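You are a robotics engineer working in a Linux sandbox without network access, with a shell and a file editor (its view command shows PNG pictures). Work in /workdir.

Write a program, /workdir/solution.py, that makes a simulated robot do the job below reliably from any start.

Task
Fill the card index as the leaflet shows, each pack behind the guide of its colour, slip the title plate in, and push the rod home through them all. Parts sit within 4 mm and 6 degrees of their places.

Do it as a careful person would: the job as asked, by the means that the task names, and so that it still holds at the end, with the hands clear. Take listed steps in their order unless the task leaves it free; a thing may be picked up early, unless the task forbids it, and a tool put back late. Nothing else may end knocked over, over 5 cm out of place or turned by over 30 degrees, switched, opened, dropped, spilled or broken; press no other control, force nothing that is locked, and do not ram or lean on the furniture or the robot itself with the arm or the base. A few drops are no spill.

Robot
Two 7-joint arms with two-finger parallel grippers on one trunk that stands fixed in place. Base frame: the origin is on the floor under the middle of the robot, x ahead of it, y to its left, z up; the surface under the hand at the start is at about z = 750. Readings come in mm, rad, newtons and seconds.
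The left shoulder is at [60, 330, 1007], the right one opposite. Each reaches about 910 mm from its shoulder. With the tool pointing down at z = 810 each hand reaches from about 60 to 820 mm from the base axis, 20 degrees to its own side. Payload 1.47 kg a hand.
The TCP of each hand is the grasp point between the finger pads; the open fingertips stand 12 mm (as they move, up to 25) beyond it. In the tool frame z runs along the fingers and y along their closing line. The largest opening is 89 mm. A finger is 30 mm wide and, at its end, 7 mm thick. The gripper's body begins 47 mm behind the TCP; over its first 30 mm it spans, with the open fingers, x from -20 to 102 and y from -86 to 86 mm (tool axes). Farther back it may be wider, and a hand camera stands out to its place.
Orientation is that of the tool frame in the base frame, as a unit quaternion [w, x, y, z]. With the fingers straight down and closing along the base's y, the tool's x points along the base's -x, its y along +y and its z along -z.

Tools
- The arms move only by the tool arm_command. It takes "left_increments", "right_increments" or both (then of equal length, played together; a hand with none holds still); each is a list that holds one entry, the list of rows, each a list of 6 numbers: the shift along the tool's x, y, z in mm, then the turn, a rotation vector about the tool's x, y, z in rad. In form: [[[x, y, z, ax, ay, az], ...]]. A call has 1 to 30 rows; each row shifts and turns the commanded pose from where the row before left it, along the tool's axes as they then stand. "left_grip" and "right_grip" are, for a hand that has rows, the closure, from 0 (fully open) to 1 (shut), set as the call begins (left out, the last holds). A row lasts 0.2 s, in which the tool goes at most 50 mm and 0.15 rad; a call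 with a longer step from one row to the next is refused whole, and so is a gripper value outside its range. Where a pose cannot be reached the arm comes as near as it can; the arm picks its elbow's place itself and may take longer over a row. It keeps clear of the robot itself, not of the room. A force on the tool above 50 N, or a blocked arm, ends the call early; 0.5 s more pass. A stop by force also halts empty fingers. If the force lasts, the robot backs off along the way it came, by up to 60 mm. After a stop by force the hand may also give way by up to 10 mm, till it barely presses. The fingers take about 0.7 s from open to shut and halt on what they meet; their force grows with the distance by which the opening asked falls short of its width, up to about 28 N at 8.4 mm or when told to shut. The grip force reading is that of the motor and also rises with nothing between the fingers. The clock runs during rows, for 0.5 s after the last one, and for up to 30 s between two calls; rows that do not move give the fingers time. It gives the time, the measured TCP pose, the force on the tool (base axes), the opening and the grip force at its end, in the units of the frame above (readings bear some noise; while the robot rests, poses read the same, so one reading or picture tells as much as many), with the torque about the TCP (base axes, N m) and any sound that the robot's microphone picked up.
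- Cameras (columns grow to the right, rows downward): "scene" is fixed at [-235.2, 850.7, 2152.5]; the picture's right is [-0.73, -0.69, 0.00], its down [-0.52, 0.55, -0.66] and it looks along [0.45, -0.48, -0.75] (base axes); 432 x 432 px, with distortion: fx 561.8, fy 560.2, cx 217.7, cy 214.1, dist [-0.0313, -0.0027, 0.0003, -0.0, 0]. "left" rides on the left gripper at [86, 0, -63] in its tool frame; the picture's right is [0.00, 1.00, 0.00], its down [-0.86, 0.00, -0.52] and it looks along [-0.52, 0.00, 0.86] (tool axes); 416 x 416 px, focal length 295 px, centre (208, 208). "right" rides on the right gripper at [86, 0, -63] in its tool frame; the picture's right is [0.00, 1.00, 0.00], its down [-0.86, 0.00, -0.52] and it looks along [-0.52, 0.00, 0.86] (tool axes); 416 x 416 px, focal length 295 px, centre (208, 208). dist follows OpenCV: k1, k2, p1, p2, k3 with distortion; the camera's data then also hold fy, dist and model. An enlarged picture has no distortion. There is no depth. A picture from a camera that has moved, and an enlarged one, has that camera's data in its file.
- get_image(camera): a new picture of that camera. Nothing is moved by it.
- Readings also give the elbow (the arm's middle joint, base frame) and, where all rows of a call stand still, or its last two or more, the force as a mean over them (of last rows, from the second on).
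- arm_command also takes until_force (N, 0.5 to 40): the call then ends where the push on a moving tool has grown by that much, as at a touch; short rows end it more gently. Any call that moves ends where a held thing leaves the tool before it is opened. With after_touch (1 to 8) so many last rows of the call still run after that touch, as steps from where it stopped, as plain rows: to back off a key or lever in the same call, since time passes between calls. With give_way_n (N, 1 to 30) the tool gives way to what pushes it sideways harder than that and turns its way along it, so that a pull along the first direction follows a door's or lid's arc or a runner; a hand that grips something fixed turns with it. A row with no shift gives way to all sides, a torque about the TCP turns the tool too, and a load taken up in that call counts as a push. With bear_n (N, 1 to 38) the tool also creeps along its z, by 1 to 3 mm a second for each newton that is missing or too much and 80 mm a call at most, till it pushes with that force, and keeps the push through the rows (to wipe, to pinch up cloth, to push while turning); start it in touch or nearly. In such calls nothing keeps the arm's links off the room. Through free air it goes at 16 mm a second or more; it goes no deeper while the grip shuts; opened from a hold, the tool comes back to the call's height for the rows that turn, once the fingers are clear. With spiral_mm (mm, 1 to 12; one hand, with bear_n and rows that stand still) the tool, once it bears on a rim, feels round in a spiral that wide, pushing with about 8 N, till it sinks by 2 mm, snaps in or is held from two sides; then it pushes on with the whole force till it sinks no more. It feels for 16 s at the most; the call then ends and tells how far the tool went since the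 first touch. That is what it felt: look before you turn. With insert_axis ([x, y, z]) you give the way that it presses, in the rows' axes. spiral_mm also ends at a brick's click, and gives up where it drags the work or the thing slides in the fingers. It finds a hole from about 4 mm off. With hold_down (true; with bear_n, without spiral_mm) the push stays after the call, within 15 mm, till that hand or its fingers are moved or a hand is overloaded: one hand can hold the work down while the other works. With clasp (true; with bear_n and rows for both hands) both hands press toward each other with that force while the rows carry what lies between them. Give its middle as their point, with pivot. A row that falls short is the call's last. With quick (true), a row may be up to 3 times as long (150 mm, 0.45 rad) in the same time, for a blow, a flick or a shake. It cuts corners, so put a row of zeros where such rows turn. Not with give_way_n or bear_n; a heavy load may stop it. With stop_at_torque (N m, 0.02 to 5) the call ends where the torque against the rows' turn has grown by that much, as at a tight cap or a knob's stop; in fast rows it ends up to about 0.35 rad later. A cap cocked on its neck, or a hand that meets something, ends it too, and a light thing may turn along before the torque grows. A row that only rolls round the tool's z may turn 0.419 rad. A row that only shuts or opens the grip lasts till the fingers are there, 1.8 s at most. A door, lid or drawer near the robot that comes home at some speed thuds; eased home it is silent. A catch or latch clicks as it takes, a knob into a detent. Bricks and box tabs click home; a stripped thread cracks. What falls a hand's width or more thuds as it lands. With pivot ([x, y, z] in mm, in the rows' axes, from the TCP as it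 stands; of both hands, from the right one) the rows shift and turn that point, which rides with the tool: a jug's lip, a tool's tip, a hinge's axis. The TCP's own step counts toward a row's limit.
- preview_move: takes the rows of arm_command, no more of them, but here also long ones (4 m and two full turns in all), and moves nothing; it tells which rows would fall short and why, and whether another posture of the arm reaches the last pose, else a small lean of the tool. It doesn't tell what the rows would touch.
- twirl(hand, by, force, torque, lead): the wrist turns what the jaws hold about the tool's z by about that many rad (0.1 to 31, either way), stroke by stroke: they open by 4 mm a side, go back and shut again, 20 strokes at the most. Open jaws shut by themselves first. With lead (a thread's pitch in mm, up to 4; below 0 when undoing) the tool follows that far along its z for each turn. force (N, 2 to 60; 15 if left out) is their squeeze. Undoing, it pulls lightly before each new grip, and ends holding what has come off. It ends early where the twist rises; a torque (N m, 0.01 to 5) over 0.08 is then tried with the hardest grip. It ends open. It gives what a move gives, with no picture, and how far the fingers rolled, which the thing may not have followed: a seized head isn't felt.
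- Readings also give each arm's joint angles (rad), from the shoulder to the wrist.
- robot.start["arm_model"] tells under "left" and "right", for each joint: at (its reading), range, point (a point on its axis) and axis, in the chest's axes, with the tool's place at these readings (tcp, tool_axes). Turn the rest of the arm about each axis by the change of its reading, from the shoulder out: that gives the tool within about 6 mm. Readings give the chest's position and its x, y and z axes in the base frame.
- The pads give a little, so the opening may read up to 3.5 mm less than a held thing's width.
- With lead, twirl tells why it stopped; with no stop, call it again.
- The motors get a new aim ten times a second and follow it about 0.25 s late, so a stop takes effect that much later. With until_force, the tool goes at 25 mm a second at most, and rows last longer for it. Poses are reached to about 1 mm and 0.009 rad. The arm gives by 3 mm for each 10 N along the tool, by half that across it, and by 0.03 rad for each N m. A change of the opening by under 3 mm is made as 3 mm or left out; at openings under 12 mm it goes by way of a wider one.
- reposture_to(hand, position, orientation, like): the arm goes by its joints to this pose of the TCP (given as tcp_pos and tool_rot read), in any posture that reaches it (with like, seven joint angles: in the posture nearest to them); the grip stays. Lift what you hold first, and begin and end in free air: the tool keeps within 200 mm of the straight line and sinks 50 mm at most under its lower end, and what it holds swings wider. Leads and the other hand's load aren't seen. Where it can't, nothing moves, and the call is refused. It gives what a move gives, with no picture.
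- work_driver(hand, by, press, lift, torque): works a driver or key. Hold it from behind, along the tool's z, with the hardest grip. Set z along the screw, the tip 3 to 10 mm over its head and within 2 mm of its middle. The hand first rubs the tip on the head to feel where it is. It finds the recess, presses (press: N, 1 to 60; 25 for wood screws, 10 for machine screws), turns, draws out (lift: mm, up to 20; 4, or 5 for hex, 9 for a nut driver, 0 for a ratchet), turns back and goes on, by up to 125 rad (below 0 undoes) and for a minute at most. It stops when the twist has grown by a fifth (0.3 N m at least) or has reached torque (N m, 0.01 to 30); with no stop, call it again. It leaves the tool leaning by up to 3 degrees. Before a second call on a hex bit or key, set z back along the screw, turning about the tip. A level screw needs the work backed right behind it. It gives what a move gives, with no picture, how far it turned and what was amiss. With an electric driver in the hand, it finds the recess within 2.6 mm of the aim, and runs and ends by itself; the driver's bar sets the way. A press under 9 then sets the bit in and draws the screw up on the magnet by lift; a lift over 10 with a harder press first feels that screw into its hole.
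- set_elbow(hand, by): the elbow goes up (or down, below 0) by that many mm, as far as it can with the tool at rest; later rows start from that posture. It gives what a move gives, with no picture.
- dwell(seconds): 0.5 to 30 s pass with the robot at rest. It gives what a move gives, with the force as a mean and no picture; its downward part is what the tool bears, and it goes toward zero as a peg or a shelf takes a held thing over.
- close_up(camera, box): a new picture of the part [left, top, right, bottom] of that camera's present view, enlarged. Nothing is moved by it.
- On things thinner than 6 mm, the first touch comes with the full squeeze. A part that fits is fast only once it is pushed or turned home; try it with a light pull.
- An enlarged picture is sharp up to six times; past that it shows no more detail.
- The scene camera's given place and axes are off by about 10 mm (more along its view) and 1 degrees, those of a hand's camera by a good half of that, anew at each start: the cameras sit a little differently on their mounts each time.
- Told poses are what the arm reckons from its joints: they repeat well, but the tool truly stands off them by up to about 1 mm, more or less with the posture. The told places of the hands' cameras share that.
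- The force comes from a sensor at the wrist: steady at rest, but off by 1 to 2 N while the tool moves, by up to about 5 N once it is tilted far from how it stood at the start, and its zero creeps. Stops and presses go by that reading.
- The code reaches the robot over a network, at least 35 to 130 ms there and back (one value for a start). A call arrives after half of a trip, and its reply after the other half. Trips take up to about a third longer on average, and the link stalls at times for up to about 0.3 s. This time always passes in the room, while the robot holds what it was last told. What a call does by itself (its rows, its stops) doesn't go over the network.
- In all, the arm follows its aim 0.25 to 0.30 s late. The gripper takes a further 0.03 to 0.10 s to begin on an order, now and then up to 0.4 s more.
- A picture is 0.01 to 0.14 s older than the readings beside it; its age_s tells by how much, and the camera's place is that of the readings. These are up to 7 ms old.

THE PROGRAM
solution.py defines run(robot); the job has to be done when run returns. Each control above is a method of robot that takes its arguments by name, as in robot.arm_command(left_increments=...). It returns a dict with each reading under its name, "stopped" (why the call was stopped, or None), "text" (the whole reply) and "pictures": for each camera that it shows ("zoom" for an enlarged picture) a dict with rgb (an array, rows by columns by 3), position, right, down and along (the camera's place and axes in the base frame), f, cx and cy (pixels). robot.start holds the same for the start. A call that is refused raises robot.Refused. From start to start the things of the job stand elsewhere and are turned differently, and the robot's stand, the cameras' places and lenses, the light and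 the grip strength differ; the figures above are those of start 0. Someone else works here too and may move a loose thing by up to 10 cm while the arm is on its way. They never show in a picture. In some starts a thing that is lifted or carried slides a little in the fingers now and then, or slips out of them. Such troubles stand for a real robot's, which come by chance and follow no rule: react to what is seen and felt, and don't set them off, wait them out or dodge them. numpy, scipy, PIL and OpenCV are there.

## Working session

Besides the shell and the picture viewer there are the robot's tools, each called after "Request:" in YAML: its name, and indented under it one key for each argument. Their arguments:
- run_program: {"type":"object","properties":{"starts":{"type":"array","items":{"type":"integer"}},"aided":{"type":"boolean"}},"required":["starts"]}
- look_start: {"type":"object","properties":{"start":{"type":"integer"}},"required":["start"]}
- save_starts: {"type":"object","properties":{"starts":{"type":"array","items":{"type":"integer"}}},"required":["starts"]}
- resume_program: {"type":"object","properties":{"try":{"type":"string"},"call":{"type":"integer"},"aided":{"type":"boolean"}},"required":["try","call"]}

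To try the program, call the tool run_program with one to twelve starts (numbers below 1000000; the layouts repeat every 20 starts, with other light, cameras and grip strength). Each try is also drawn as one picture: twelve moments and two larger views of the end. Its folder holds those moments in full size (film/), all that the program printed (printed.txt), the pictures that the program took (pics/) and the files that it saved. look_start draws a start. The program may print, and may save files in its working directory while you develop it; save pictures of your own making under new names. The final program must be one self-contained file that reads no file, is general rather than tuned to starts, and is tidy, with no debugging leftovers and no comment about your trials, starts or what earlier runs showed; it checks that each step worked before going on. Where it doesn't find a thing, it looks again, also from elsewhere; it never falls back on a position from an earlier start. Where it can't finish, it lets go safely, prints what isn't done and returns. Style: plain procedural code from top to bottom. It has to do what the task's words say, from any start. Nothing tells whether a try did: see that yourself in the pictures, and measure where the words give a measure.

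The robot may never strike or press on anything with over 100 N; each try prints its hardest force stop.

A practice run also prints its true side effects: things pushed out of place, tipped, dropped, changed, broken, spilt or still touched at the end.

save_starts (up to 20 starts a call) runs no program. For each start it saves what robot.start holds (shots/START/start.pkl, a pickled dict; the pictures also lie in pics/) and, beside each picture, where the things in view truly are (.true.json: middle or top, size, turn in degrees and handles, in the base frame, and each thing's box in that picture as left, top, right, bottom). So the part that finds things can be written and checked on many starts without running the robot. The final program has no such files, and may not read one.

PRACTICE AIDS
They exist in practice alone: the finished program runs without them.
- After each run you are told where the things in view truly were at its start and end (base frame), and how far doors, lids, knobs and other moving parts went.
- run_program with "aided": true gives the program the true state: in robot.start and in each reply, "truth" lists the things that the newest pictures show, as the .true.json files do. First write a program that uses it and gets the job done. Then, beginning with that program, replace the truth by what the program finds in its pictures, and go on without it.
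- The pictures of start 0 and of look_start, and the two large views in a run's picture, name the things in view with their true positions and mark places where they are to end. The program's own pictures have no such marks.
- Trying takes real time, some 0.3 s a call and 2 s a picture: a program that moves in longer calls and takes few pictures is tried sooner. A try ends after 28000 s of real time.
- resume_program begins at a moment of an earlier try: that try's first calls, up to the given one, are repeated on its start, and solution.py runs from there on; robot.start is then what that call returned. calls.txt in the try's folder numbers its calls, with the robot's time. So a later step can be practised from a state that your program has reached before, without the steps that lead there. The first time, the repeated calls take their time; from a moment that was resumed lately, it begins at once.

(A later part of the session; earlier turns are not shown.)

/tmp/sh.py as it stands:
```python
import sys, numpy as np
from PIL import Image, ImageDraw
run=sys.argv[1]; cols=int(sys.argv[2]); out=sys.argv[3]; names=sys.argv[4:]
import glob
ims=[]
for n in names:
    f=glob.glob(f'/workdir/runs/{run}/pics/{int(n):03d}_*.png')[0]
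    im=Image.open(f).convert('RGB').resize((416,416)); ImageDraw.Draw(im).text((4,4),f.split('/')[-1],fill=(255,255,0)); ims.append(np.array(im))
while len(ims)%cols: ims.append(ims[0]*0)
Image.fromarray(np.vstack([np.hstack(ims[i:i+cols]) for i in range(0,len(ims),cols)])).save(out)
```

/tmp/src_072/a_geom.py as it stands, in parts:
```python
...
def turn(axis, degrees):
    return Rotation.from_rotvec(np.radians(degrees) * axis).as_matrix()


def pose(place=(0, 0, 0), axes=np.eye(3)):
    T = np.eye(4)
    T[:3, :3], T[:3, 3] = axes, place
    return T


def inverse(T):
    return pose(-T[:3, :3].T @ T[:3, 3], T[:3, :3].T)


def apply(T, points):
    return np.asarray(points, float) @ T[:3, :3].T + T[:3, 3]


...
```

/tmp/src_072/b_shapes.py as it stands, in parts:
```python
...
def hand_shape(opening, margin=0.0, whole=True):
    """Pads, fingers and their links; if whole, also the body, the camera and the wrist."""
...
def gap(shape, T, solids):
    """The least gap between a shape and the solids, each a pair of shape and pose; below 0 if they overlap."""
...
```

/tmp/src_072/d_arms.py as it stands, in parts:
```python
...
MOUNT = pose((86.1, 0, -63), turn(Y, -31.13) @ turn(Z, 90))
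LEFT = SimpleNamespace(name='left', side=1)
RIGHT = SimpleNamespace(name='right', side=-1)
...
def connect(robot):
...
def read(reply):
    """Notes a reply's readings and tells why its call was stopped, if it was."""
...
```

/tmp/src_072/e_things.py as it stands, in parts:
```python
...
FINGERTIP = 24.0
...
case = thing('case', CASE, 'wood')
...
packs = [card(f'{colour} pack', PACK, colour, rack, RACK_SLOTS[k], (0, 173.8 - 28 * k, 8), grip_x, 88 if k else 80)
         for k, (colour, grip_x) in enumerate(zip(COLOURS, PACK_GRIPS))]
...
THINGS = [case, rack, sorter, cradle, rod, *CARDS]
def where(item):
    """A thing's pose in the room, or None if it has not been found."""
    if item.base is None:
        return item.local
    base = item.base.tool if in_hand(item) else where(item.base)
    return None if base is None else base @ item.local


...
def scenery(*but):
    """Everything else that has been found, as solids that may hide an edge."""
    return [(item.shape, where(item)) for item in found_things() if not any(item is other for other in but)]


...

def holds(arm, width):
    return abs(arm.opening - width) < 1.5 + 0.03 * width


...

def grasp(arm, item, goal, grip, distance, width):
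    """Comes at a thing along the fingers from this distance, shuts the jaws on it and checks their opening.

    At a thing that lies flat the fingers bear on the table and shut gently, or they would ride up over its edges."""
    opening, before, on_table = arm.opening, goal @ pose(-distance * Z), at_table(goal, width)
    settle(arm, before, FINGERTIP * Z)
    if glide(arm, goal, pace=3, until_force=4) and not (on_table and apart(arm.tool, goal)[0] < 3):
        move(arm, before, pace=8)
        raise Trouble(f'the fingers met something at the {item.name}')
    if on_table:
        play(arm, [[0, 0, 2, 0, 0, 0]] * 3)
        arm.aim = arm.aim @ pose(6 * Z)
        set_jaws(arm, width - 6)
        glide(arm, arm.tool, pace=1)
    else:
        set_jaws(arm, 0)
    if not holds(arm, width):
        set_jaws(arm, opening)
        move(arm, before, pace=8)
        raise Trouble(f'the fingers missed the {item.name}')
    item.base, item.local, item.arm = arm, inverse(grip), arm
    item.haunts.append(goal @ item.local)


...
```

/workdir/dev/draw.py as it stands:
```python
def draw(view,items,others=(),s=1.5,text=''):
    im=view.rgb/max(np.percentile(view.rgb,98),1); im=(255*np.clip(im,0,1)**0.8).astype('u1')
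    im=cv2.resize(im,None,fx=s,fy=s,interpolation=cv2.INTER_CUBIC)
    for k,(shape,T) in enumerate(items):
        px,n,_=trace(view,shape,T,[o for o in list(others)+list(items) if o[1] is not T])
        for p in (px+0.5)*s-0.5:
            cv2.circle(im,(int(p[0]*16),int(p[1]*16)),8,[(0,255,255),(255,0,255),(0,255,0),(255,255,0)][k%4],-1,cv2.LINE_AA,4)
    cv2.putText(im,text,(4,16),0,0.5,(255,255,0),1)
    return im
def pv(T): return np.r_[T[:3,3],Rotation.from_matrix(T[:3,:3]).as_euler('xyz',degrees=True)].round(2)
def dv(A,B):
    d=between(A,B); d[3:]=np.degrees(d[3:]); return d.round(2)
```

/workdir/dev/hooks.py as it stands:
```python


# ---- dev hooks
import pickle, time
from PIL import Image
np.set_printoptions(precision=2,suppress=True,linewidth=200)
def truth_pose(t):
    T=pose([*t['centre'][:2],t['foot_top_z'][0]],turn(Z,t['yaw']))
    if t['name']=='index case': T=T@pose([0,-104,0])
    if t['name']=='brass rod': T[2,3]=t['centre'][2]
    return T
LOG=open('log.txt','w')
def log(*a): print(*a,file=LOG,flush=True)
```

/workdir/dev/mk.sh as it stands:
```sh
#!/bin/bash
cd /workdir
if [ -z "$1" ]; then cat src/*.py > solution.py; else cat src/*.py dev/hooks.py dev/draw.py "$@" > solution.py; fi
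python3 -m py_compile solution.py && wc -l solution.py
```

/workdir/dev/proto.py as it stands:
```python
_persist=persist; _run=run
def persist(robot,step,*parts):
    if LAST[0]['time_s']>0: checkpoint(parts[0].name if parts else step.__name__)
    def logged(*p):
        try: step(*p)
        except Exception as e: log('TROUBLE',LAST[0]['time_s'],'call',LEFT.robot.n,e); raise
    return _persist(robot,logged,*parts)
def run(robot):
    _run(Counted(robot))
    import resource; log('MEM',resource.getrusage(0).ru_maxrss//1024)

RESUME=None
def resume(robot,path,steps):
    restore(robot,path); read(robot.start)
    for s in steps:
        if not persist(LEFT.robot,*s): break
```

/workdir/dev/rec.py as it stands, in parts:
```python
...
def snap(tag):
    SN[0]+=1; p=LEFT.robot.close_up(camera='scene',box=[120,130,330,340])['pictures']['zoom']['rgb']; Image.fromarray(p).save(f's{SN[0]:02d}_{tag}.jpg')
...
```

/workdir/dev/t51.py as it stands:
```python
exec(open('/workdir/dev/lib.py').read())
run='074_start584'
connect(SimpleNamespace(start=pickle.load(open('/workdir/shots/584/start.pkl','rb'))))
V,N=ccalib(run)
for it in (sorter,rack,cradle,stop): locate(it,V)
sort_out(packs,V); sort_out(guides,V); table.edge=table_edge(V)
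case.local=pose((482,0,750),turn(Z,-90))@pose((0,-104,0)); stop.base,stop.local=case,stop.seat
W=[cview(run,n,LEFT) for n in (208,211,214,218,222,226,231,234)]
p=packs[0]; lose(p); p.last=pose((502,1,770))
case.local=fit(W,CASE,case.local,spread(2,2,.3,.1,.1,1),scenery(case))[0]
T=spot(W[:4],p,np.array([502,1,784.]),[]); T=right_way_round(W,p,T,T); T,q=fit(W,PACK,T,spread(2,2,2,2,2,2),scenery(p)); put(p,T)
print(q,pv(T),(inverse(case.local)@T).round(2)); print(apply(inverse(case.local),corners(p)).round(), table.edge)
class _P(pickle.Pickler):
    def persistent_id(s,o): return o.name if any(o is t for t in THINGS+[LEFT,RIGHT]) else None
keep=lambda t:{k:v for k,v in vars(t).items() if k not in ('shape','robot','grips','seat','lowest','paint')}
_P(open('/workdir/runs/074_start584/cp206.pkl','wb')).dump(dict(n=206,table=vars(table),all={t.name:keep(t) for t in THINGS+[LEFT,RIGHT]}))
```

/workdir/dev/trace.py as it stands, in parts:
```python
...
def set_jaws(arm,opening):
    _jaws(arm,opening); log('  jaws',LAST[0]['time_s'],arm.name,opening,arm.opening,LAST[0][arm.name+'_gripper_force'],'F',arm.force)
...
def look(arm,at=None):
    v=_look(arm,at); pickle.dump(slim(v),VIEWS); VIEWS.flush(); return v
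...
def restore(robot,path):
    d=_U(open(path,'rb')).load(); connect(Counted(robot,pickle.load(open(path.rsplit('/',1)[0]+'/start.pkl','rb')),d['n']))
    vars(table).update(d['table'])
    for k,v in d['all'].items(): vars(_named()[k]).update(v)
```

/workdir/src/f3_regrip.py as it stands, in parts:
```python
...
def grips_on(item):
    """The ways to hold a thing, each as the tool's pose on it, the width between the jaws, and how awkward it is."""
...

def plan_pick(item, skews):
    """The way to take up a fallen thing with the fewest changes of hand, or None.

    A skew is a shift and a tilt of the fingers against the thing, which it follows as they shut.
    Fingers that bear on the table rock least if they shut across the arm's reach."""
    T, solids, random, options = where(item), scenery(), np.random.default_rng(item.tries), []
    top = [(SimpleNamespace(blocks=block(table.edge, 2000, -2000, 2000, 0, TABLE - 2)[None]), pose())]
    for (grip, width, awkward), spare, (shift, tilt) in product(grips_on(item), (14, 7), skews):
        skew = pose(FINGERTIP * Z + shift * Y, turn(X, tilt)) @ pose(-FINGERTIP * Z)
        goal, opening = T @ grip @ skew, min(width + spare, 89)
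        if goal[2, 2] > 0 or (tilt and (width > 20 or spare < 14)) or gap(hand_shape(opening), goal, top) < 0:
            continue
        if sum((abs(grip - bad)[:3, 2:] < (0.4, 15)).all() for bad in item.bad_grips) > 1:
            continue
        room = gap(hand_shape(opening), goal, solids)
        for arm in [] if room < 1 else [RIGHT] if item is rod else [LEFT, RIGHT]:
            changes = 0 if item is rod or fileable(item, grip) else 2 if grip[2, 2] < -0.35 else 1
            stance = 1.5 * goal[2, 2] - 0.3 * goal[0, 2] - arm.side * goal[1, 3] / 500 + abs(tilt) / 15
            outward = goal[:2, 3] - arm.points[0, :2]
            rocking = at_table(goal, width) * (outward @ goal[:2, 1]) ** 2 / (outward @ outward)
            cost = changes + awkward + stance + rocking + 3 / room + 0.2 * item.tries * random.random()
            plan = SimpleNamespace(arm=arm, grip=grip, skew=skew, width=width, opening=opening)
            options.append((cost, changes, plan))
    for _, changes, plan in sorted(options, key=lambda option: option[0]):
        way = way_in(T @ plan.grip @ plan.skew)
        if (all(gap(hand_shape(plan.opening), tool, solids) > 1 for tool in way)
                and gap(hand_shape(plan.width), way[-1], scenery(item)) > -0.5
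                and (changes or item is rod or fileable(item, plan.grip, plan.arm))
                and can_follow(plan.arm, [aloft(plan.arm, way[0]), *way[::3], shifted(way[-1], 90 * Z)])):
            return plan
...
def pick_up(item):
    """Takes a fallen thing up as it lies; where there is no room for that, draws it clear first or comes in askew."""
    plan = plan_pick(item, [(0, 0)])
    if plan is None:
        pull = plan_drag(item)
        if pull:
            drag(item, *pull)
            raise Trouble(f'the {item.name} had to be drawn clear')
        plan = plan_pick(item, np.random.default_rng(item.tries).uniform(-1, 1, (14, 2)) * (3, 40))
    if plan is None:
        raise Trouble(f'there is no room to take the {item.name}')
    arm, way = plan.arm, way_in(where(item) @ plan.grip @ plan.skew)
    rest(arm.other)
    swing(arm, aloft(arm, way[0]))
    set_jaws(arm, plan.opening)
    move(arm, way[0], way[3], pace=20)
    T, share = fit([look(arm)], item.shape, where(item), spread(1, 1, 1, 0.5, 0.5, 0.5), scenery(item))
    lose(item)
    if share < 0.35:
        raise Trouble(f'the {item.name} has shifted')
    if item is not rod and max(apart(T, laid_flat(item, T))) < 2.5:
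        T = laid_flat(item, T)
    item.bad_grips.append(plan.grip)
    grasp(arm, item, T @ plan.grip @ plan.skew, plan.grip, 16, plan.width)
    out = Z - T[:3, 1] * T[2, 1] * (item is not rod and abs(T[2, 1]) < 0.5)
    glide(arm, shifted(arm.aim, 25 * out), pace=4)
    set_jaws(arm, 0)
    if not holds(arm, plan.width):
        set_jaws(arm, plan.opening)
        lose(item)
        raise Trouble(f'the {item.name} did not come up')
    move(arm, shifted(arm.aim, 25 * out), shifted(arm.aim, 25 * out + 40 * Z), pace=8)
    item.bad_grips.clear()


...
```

```bash
cd /workdir && cp shots/584/start.pkl runs/074_start584/start.pkl && OMP_NUM_THREADS=1 python3 dev/t51.py && cat > dev/t52.py <<'EOF'
exec(open('/workdir/dev/lib.py').read())
def _named(): return {t.name:t for t in THINGS+[LEFT,RIGHT]}
class _U(pickle.Unpickler):
    def persistent_load(s,k): return MOUNT if k=='MOUNT' else _named()[k]
def load(path):
    d=_U(open(path,'rb')).load(); connect(SimpleNamespace(start=pickle.load(open(path.rsplit('/',1)[0]+'/start.pkl','rb'))))
    vars(table).update(d['table'])
    for k,v in d['all'].items(): vars(_named()[k]).update(v)
if __name__=='__main__' and len(sys.argv)>1:
    load('/workdir/runs/074_start584/cp206.pkl'); p=packs[0]; T=where(p); solids=scenery()
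    for opening in (26,36,46):
      for tilt in (-70,-60,-50,-40,40,50,60,70):
        best=[]
        for (grip,width,awk),shift in product(grips_on(p),(-6,-3,0,3,6)):
            if width>20 or (T@grip)[2,2]>0.2: continue
            skew = pose(FINGERTIP * Z + shift * Y, turn(X, tilt)) @ pose(-FINGERTIP * Z); goal=T@grip@skew
            if goal[2,2]>-.3: continue
            best.append((gap(hand_shape(opening),goal,solids),gap(hand_shape(12),goal,scenery(p)),shift,apply(grip,FINGERTIP*Z).round(),(inverse(case.local)@goal)[:3,2].round(2)))
        if best: print(opening,tilt,*[np.round(x,1) for x in max(best,key=lambda b:min(b[0],b[1]+1.5))],flush=True)
EOF
OMP_NUM_THREADS=1 timeout 500 python3 dev/t52.py go
```

```text
calibrated 8 [array([ 4.  ,  2.73,  0.34,  0.  ,  0.01, -0.01]), array([-3.79,  1.21, 12.9 ,  0.01,  0.  , -0.01])]
0.7376772768317496 [509.23  36.27 783.73  90.14  22.54 -13.08] [[  0.21   0.09   0.97 -37.09]
 [  0.9    0.37  -0.23 131.07]
 [ -0.38   0.92  -0.    33.88]
 [  0.     0.     0.     1.  ]]
[[-49.  82.  48.]
 [ 24.  65.  48.]
 [-47.  86.  60.]
 [ 25.  69.  59.]
 [-27. 176.   8.]
 [ 45. 159.   8.]
 [-26. 181.  19.]
 [ 46. 164.  19.]] 282.0
26 -70 4.3 17.8 -6 [-46.   0.  59.] [-0. -0. -1.]
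26 -60 5.2 19.0 -6 [-46.   0.  59.] [ 0.   0.1 -1. ]
26 -50 3.8 7.3 -6 [-46.   0.  37.] [ 0.1  0.3 -1. ]
26 -40 -1.4 1.3 -3 [-49.   0.  63.] [-0.7  0.2 -0.7]
26 40 -1.4 1.3 3 [-49.   0.  63.] [-0.7  0.2 -0.7]
26 50 3.8 7.3 6 [-46.   0.  37.] [ 0.1  0.3 -1. ]
26 60 5.2 19.0 6 [-46.   0.  59.] [ 0.   0.1 -1. ]
26 70 4.3 17.8 6 [-46.   0.  59.] [-0. -0. -1.]
36 -70 6.5 15.3 -6 [-49.   0.  63.] [-0.2 -0.  -1. ]
36 -60 9.3 11.3 -6 [-49.   0.  68.] [-0.2  0.1 -1. ]
36 -50 4.5 7.3 -6 [-46.   0.  26.] [ 0.1  0.3 -1. ]
36 -40 -1.8 1.1 -3 [-46.   0.  37.] [ 0.5  0.2 -0.8]
36 40 -1.8 1.1 3 [-46.   0.  37.] [ 0.5  0.2 -0.8]
36 50 4.5 7.3 6 [-46.   0.  26.] [ 0.1  0.3 -1. ]
36 60 9.3 11.3 6 [-49.   0.  68.] [-0.2  0.1 -1. ]
36 70 6.5 12.5 6 [-47.   0.  66.] [-0.2 -0.1 -1. ]
46 -70 9.0 15.3 -6 [-49.   0.  63.] [-0.2 -0.  -1. ]
46 -60 12.2 18.9 -6 [-46.   0.  37.] [ 0.   0.1 -1. ]
46 -50 4.6 9.0 3 [-46.   0.  48.] [ 0.4  0.1 -0.9]
46 -40 0.6 3.3 -6 [-46.   0.  48.] [ 0.5  0.2 -0.8]
46 40 0.6 3.3 6 [-46.   0.  48.] [ 0.5  0.2 -0.8]
46 50 4.6 9.0 -3 [-46.   0.  48.] [ 0.4  0.1 -0.9]
46 60 12.2 18.9 6 [-46.   0.  37.] [ 0.   0.1 -1. ]
46 70 9.0 17.8 6 [-46.   0.  59.] [-0. -0. -1.]
```

```bash
cd /workdir && python3 - <<'EOF'
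s=open('src/f3_regrip.py').read()
def rep(old,new):
    global s
    assert old in s, old
    s=s.replace(old,new)
rep('''def plan_pick(item, skews):
    """The way to take up a fallen thing with the fewest changes of hand, or None.

    A skew is a shift and a tilt of the fingers against the thing, which it follows as they shut.
    Fingers that bear on the table rock least if they shut across the arm's reach."""
''','''def askew(width, shift, tilt):
    """The tool's pose against a straight grip if it is shifted and tilted about the edge, and the width it meets.

    The thing swings into line with the fingers as they shut and lift it."""
    span = (11 * abs(np.sin(np.radians(tilt))) + width) / np.cos(np.radians(tilt))
    edge, half = (FINGERTIP - 11) * Z, np.sign(tilt) / 2 * Y
    return pose(edge - width * half, turn(X, tilt)) @ pose(shift * Y + span * half - edge), span


def plan_pick(item, skews):
    """The way to take up a fallen thing with the fewest changes of hand, or None.

    Fingers that bear on the table rock least if they shut across the arm's reach."""
''')
rep('''        skew = pose(FINGERTIP * Z + shift * Y, turn(X, tilt)) @ pose(-FINGERTIP * Z)
        goal, opening = T @ grip @ skew, min(width + spare, 89)
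        if goal[2, 2] > 0 or (tilt and (width > 20 or spare < 14)) or gap(hand_shape(opening), goal, top) < 0:
''','''        skew, span = askew(width, shift, tilt)
        goal, opening = T @ grip @ skew, min(span + spare, 89)
        if goal[2, 2] > 0 or (tilt and width > 20) or gap(hand_shape(opening), goal, top) < 0:
''')
rep("skew=skew, width=width, opening=opening)","skew=skew, width=width, span=span, opening=opening)")
rep("* (3, 40))","* (3, 60))")
rep("plan.grip, 16, plan.width)","plan.grip, 16, plan.width, plan.span)")
rep("    if not holds(arm, plan.width):\n        set_jaws(arm, plan.opening)","    if not holds(arm, plan.width, plan.span):\n        set_jaws(arm, plan.opening)")
open('src/f3_regrip.py','w').write(s)
s=open('src/e_things.py').read()
rep('''def holds(arm, width):
    return abs(arm.opening - width) < 1.5 + 0.03 * width
''','''def holds(arm, width, span=0.0):
    """Whether the opening fits a thing of this width, which if it sits askew may span more."""
    return 0.97 * width - 1.5 < arm.opening < 1.03 * max(width, span) + 1.5
''')
rep("def grasp(arm, item, goal, grip, distance, width):","def grasp(arm, item, goal, grip, distance, width, span=0.0):")
rep("    if not holds(arm, width):\n        set_jaws(arm, opening)","    if not holds(arm, width, span):\n        set_jaws(arm, opening)")
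open('src/e_things.py','w').write(s)
EOF
cat > /tmp/x.py <<'EOF'
def run(robot):
    restore(robot,'/workdir/runs/074_start584/cp206.pkl'); read(robot.start); LEFT.aim,RIGHT.aim=LEFT.tool,RIGHT.tool
    _pu=pick_up
    def pu(item):
        _pu(item); set_jaws(item.base,0); snap('up'); log('UP',item.base.opening,pv(where(item)))
    globals()['pick_up']=pu
    persist(LEFT.robot,file_card,packs[0])
EOF
dev/mk.sh dev/trace.py dev/proto.py dev/rec.py /tmp/x.py
```

```text
1981 solution.py
```

Request:
resume_program:
  try: "074_start584"
  call: 206

```text
start 584: the program ran to its end; ended at 467 s after 44 calls; force stops 0; side effects: none; picture: runs/076_start584/film.png
truly, at the start (base frame, mm): index case middle [422.0, 20.0, 794.0], turned 102.0 degrees; index pack middle [417.0, 267.0, 795.0], turned 5.0 degrees; tab guide middle [469.0, -416.0, 805.0], turned 18.0 degrees; index pack middle [427.0, 159.0, 795.0], turned 5.0 degrees; tab guide middle [440.0, -325.0, 805.0], turned 18.0 degrees; index pack middle [411.0, 338.0, 795.0], turned 5.0 degrees; tab guide middle [479.0, -447.0, 805.0], turned 18.0 degrees; index pack middle [424.0, 195.0, 795.0], turned 5.0 degrees; tab guide middle [430.0, -295.0, 805.0], turned 18.0 degrees; index pack middle [414.0, 302.0, 795.0], turned 5.0 degrees; tab guide middle [459.0, -386.0, 805.0], turned 18.0 degrees; index pack middle [420.0, 231.0, 795.0], turned 5.0 degrees; tab guide middle [449.0, -356.0, 805.0], turned 18.0 degrees; back stop middle [598.0, 172.0, 785.0], turned 21.0 degrees; title plate middle [420.0, -264.0, 778.0], turned 18.0 degrees; brass rod middle [597.0, -377.0, 770.0], turned -14.0 degrees
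truly, at the end (base frame, mm): index case middle [498.0, -4.0, 794.0], turned -93.0 degrees; index pack middle [417.0, 267.0, 795.0], turned 5.0 degrees; tab guide middle [469.0, -416.0, 805.0], turned 18.0 degrees; index pack middle [427.0, 159.0, 795.0], turned 5.0 degrees; tab guide middle [440.0, -325.0, 805.0], turned 18.0 degrees; index pack middle [411.0, 338.0, 795.0], turned 5.0 degrees; tab guide middle [479.0, -447.0, 805.0], turned 18.0 degrees; index pack middle [424.0, 195.0, 795.0], turned 5.0 degrees; tab guide middle [430.0, -295.0, 805.0], turned 18.0 degrees; index pack middle [414.0, 302.0, 795.0], turned 5.0 degrees; tab guide middle [459.0, -386.0, 805.0], turned 18.0 degrees; index pack middle [523.0, -9.0, 764.0], turned -13.0 degrees; tab guide middle [449.0, -356.0, 805.0], turned 18.0 degrees; back stop middle [589.0, -8.0, 793.0], turned -93.0 degrees; title plate middle [420.0, -264.0, 778.0], turned 18.0 degrees; brass rod middle [597.0, -377.0, 770.0], turned -14.0 degrees
Trouble: the fingers missed the orange pack
Trouble: there is no room to take the orange pack
Trouble: there is no room to take the orange pack
Trouble: there is no room to take the orange pack
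Trouble: there is no room to take the orange pack
Trouble: there is no room to take the orange pack
Trouble: there is no room to take the orange pack
Trouble: there is no room to take the orange pack
Trouble: there is no room to take the orange pack
Trouble: there is no room to take the orange pack
Trouble: there is no room to take the orange pack
Trouble: there is no room to take the orange pack
Trouble: there is no room to take the orange pack
```

```bash
cd /workdir && cut -c1-210 runs/076_start584/log.txt | head -16; ls runs/076_start584 | tr '\n' ' '; ls runs/076_start584/pics | grep png | tr '\n' ' '
```

```text
== orange pack call 206 t 392.9
REC plan 1 cpu 1 None
REC plan 14 cpu 11 ('left', 'w12.0 at [-41.  -0.  37.] dir [ 0.9 -0.   0.3] cam [-0.3 -0.   0.9]', 56.566989670652845, array([0.5, 0.9]))
  jaws 409.4 left 56.566989670652845 56.7 0.0 F [-0.5  0.1  0.1]
  fit 001 pack l 0.87 d [-0.17 -0.13 -1.08 -0.04  0.   -0.02] at [509.28  37.37 783.68  90.1   22.56 -13.08]
  settle left 1.4 [-0.1  -0.36  0.23] 0.1 F [-0.3  0.   0.2] w 56.7 j3 0.051
  glide 417.2 left {'pace': 3, 'until_force': 4} miss [ 0.58 -0.6  -0.34 -0.1   0.01 -0.02] F [-0.3  0.2  0.2] w 56.7 False
  jaws 418.6 left 0 0.0 21.8 F [-0.3  0.1  0.1]
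  jaws 420.1 left 56.7 57.1 0.0 F [-0.3  0.   0.3]
TROUBLE 421.3 call 217 the fingers missed the orange pack
  jaws 425.0 left 89 88.8 0.1 F [-0.1  0.1  0. ]
  jaws 426.0 right 89 88.8 0.1 F [-0.1  0.  -0.3]
  fit 002 pack llll 0.24 d [ 0.32 -0.17 -0.51  0.25  0.06  0.8 ] at [551.72  -1.19 757.3    0.19   0.06 -89.27]
  fit 003 pack llll 0.28 d [ 0.4   3.04 -5.18 -0.73 -0.9   0.02] at [511.9   40.96 786.4   89.04  22.52 -14.05]
  fit 004 pack llll 0.29 d [ 0.45  0.45 -0.31  0.51 -0.01  0.4 ] at [512.54  41.13 786.64  89.55  22.11 -14.05]
  fit 005 pack llll 0.27 d [-0.75  1.51 -1.14  1.92  0.56  2.28] at [553.4   -0.12 756.67   1.88   0.53 -87.78]
calls.txt cp206.pkl f001.jpg film film.png log.txt pics printed.txt s01_spot.jpg solution.py start.pkl views.pks 247_left.png 259_left.png 262_left.png 266_left.png 269_left.png 273_zoom.png 277_zoom.png 282_zoom.png 285_zoom.png 
```

```bash
cd /workdir && cat > /tmp/x.py <<'EOF'
def run(robot):
    restore(robot,'/workdir/runs/074_start584/cp206.pkl'); read(robot.start); LEFT.aim,RIGHT.aim=LEFT.tool,RIGHT.tool
    _p=plan_pick
    def pp(item,skews):
        if len(skews)==1: return None
        for t in range(30,61,3):
            r=_p(item,[(0,t),(0,-t)])
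            if r: log('TILT',t,r.span); return r
    globals()['plan_pick']=pp
    _j=set_jaws
    def sj(arm,o):
        _j(arm,o)
        if o==0: look(arm)
    globals()['set_jaws']=sj
    try: pick_up(packs[0])
    except Trouble as e: print(e)
    look(LEFT); print(LEFT.opening, apply(where(packs[0]),(0,0,37)) if where(packs[0]) is not None else None)
EOF
dev/mk.sh dev/trace.py dev/proto.py dev/rec.py /tmp/x.py
```

```text
1991 solution.py
```

Request:
resume_program:
  try: "074_start584"
  call: 206

```text
start 584: the program ran to its end; ended at 432 s after 19 calls; force stops 0; side effects: none; picture: runs/077_start584/film.png
truly, at the start (base frame, mm): index case middle [422.0, 20.0, 794.0], turned 102.0 degrees; index pack middle [417.0, 267.0, 795.0], turned 5.0 degrees; tab guide middle [469.0, -416.0, 805.0], turned 18.0 degrees; index pack middle [427.0, 159.0, 795.0], turned 5.0 degrees; tab guide middle [440.0, -325.0, 805.0], turned 18.0 degrees; index pack middle [411.0, 338.0, 795.0], turned 5.0 degrees; tab guide middle [479.0, -447.0, 805.0], turned 18.0 degrees; index pack middle [424.0, 195.0, 795.0], turned 5.0 degrees; tab guide middle [430.0, -295.0, 805.0], turned 18.0 degrees; index pack middle [414.0, 302.0, 795.0], turned 5.0 degrees; tab guide middle [459.0, -386.0, 805.0], turned 18.0 degrees; index pack middle [420.0, 231.0, 795.0], turned 5.0 degrees; tab guide middle [449.0, -356.0, 805.0], turned 18.0 degrees; back stop middle [598.0, 172.0, 785.0], turned 21.0 degrees; title plate middle [420.0, -264.0, 778.0], turned 18.0 degrees; brass rod middle [597.0, -377.0, 770.0], turned -14.0 degrees
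truly, at the end (base frame, mm): index case middle [485.0, 12.0, 794.0], turned -94.0 degrees; index pack middle [417.0, 267.0, 795.0], turned 5.0 degrees; tab guide middle [469.0, -416.0, 805.0], turned 18.0 degrees; index pack middle [427.0, 159.0, 795.0], turned 5.0 degrees; tab guide middle [440.0, -325.0, 805.0], turned 18.0 degrees; index pack middle [411.0, 338.0, 795.0], turned 5.0 degrees; tab guide middle [479.0, -447.0, 805.0], turned 18.0 degrees; index pack middle [424.0, 195.0, 795.0], turned 5.0 degrees; tab guide middle [430.0, -295.0, 805.0], turned 18.0 degrees; index pack middle [414.0, 302.0, 795.0], turned 5.0 degrees; tab guide middle [459.0, -386.0, 805.0], turned 18.0 degrees; index pack middle [513.0, 15.0, 786.0], turned -15.0 degrees; tab guide middle [449.0, -356.0, 805.0], turned 18.0 degrees; back stop middle [576.0, 6.0, 793.0], turned -94.0 degrees; title plate middle [420.0, -264.0, 778.0], turned 18.0 degrees; brass rod middle [597.0, -377.0, 770.0], turned -14.0 degrees
the orange pack did not come up
50.0 None
```

```bash
cd /workdir && cut -c1-200 runs/077_start584/log.txt | tail -12; N=$(ls runs/077_start584/pics/*.png | sed 's/.*\///; s/_.*//' | tail -4); python3 /tmp/sh.py 077_start584 4 v/a.png $N
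```

```text
REC plan 2 cpu 2 None
REC plan 2 cpu 2 ('left', 'w12.0 at [-46.   0.  59.] dir [ 0.5  0.  -0.9] cam [ 0.9 -0.   0.5]', 49.555820525631866, array([0.6, 0.8]))
TILT 54 35.555820525631866
  jaws 412.9 left 49.555820525631866 49.6 0.0 F [-0.1  0.5  0.4]
  fit 001 pack l 0.84 d [ 0.23  0.13 -0.43  0.38 -0.11  0.08] at [509.58  36.64 783.76  90.48  22.46 -13.19]
  settle left 3.1 [ 0.47 -0.24  0.32] 0.28 F [-0.1  0.3  0.5] w 49.6 j3 0.035
  glide 422.4 left {'pace': 3, 'until_force': 4} miss [ 0.08 -0.27 -0.15  0.17  0.21  0.09] F [0.1 0.1 0.4] w 49.6 False
  jaws 423.6 left 0 29.6 27.8 F [-2.  -1.   7.9]
  STOP 427.2 stopped in row 8 (left hand): the held thing left the tool; the commanded pose is now the measured one
  glide 427.2 left {'pace': 4} miss [-0.18 -0.31  0.63  0.22  0.1   0.05] F [0.  0.2 0.5] w 0.0 True
  jaws 428.2 left 0 0.0 22.7 F [-0.2  0.2  0.5]
  jaws 430.9 left 49.555820525631866 50.0 0.1 F [0.  0.5 0.5]
```

View /workdir/v/a.png

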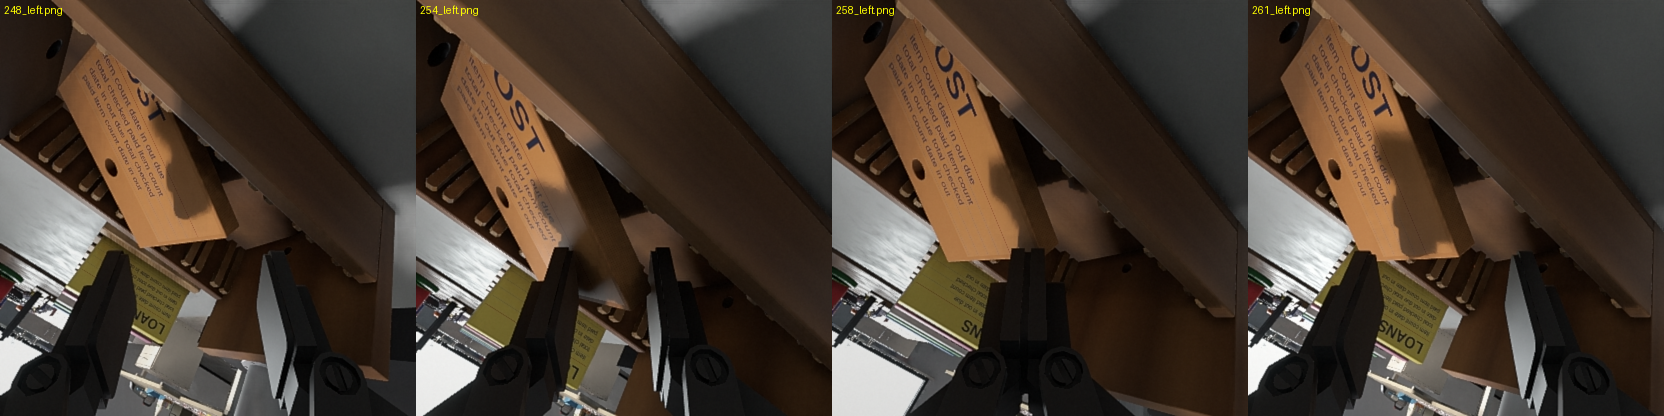

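```bash
cd /workdir && python3 - <<'EOF'
s=open('/tmp/x.py').read()
s=s.replace("    _p=plan_pick\n","    _p=plan_pick; _g=grips_on\n    globals()['grips_on']=lambda it:[g for g in _g(it) if g[2]<0.65 and g[0][0,2]>0.9]\n").replace("range(30,61,3)","range(40,70,2)")
open('/tmp/x.py','w').write(s)
EOF
dev/mk.sh dev/trace.py dev/proto.py dev/rec.py /tmp/x.py
```

```text
1992 solution.py
```

Request:
resume_program:
  try: "074_start584"
  call: 206

```text
start 584: the program ran to its end; ended at 413 s after 15 calls; force stops 0; side effects: none; picture: runs/078_start584/film.png
truly, at the start (base frame, mm): index case middle [422.0, 20.0, 794.0], turned 102.0 degrees; index pack middle [417.0, 267.0, 795.0], turned 5.0 degrees; tab guide middle [469.0, -416.0, 805.0], turned 18.0 degrees; index pack middle [427.0, 159.0, 795.0], turned 5.0 degrees; tab guide middle [440.0, -325.0, 805.0], turned 18.0 degrees; index pack middle [411.0, 338.0, 795.0], turned 5.0 degrees; tab guide middle [479.0, -447.0, 805.0], turned 18.0 degrees; index pack middle [424.0, 195.0, 795.0], turned 5.0 degrees; tab guide middle [430.0, -295.0, 805.0], turned 18.0 degrees; index pack middle [414.0, 302.0, 795.0], turned 5.0 degrees; tab guide middle [459.0, -386.0, 805.0], turned 18.0 degrees; index pack middle [420.0, 231.0, 795.0], turned 5.0 degrees; tab guide middle [449.0, -356.0, 805.0], turned 18.0 degrees; back stop middle [598.0, 172.0, 785.0], turned 21.0 degrees; title plate middle [420.0, -264.0, 778.0], turned 18.0 degrees; brass rod middle [597.0, -377.0, 770.0], turned -14.0 degrees
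truly, at the end (base frame, mm): index case middle [496.0, -6.0, 794.0], turned -93.0 degrees; index pack middle [417.0, 267.0, 795.0], turned 5.0 degrees; tab guide middle [469.0, -416.0, 805.0], turned 18.0 degrees; index pack middle [427.0, 159.0, 795.0], turned 5.0 degrees; tab guide middle [440.0, -325.0, 805.0], turned 18.0 degrees; index pack middle [411.0, 338.0, 795.0], turned 5.0 degrees; tab guide middle [479.0, -447.0, 805.0], turned 18.0 degrees; index pack middle [424.0, 195.0, 795.0], turned 5.0 degrees; tab guide middle [430.0, -295.0, 805.0], turned 18.0 degrees; index pack middle [414.0, 302.0, 795.0], turned 5.0 degrees; tab guide middle [459.0, -386.0, 805.0], turned 18.0 degrees; index pack middle [521.0, -10.0, 764.0], turned -13.0 degrees; tab guide middle [449.0, -356.0, 805.0], turned 18.0 degrees; back stop middle [587.0, -10.0, 793.0], turned -93.0 degrees; title plate middle [420.0, -264.0, 778.0], turned 18.0 degrees; brass rod middle [597.0, -377.0, 770.0], turned -14.0 degrees
the fingers missed the orange pack
50.0 None
```

```bash
cd /workdir && R=$(ls -d runs/*_start584 | tail -1); echo $R; cut -c1-200 $R/log.txt | grep -v "None$" | tail -12
```

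```text
runs/078_start584
REC plan 2 cpu 0 ('left', 'w12.0 at [-41.   0.  37.] dir [0.9 0.  0.3] cam [ 0.3  0.  -0.9]', 49.555820525631866, array([ 0.6, -0.8]))
TILT 54 35.555820525631866
  jaws 399.0 left 49.555820525631866 49.6 0.0 F [-0.5  0.3 -0.2]
  fit 001 pack l 0.84 d [ 0.34 -0.24 -1.15 -0.31  0.03 -0.21] at [509.71  37.35 783.38  89.85  22.74 -13.05]
  settle left 1.4 [-0.05  0.24  0.47] 0.27 F [-0.3  0.5  0.1] w 49.6 j3 0.105
  glide 406.7 left {'pace': 3, 'until_force': 4} miss [-0.53  0.07  0.16  0.26 -0.03  0.07] F [-0.2  0.4 -0.1] w 49.6 False
  STOP 407.9 stopped in row 2 (left hand): the held thing left the tool; the commanded pose is now the measured one
  jaws 407.9 left 0 0.0 22.1 F [-0.3  0.  -0.6]
  jaws 410.5 left 49.6 50.0 0.0 F [-0.4  0.1 -0.1]
```

```bash
cd /workdir && cp /tmp/src_072/*.py src/ && dev/mk.sh && cmp solution.py /tmp/final_072.py && cmp solution.py runs/074_start588/solution.py && cmp solution.py runs/072_start566/solution.py && echo "identical to the tested build"; grep -n -i "open(\|pickle\|debug\|todo\|truth\|trial\|/workdir\|print(" solution.py; awk 'length>120' solution.py | wc -l; python3 - <<'EOF'
import ast,re
s=open('/workdir/solution.py').read(); t=ast.parse(s)
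names=[n.name for n in t.body if isinstance(n,(ast.FunctionDef,ast.ClassDef))]+[x.id for n in t.body if isinstance(n,ast.Assign) for tg in n.targets for x in ast.walk(tg) if isinstance(x,ast.Name)]
print('unused:',[n for n in names if len(re.findall(r'\b'+n+r'\b',s))<2])
EOF
for d in runs/07[234]_start*; do echo "$(basename $d) drops=$(grep -c 'left the tool' $d/printed.txt) $(tail -1 $d/printed.txt | cut -c1-25)"; done
```

```text
1832 solution.py
identical to the tested build
1043:def title_print():
1055:    detail, letters = (image - gaussian_filter1d(image, 8, axis=1) for image in (face, title_print()))
1813:            print(f'Trouble: {trouble}')
1832:    print('Not done: ' + ', '.join(step[0] for step in steps) if steps else 'The card index is filled.')
0
unused: ['run']
072_start566 drops=1 The card index is filled.
072_start567 drops=3 The card index is filled.
072_start569 drops=0 The card index is filled.
072_start570 drops=0 The card index is filled.
072_start571 drops=0 The card index is filled.
072_start572 drops=0 The card index is filled.
073_start573 drops=0 The card index is filled.
073_start574 drops=1 The card index is filled.
073_start575 drops=0 The card index is filled.
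073_start576 drops=0 The card index is filled.
073_start577 drops=1 The card index is filled.
073_start578 drops=0 The card index is filled.
074_start579 drops=0 The card index is filled.
074_start580 drops=0 The card index is filled.
074_start581 drops=0 The card index is filled.
074_start582 drops=1 The card index is filled.
074_start583 drops=0 The card index is filled.
074_start584 drops=2 Not done: orange pack, or
074_start585 drops=0 The card index is filled.
074_start588 drops=0 The card index is filled.
```

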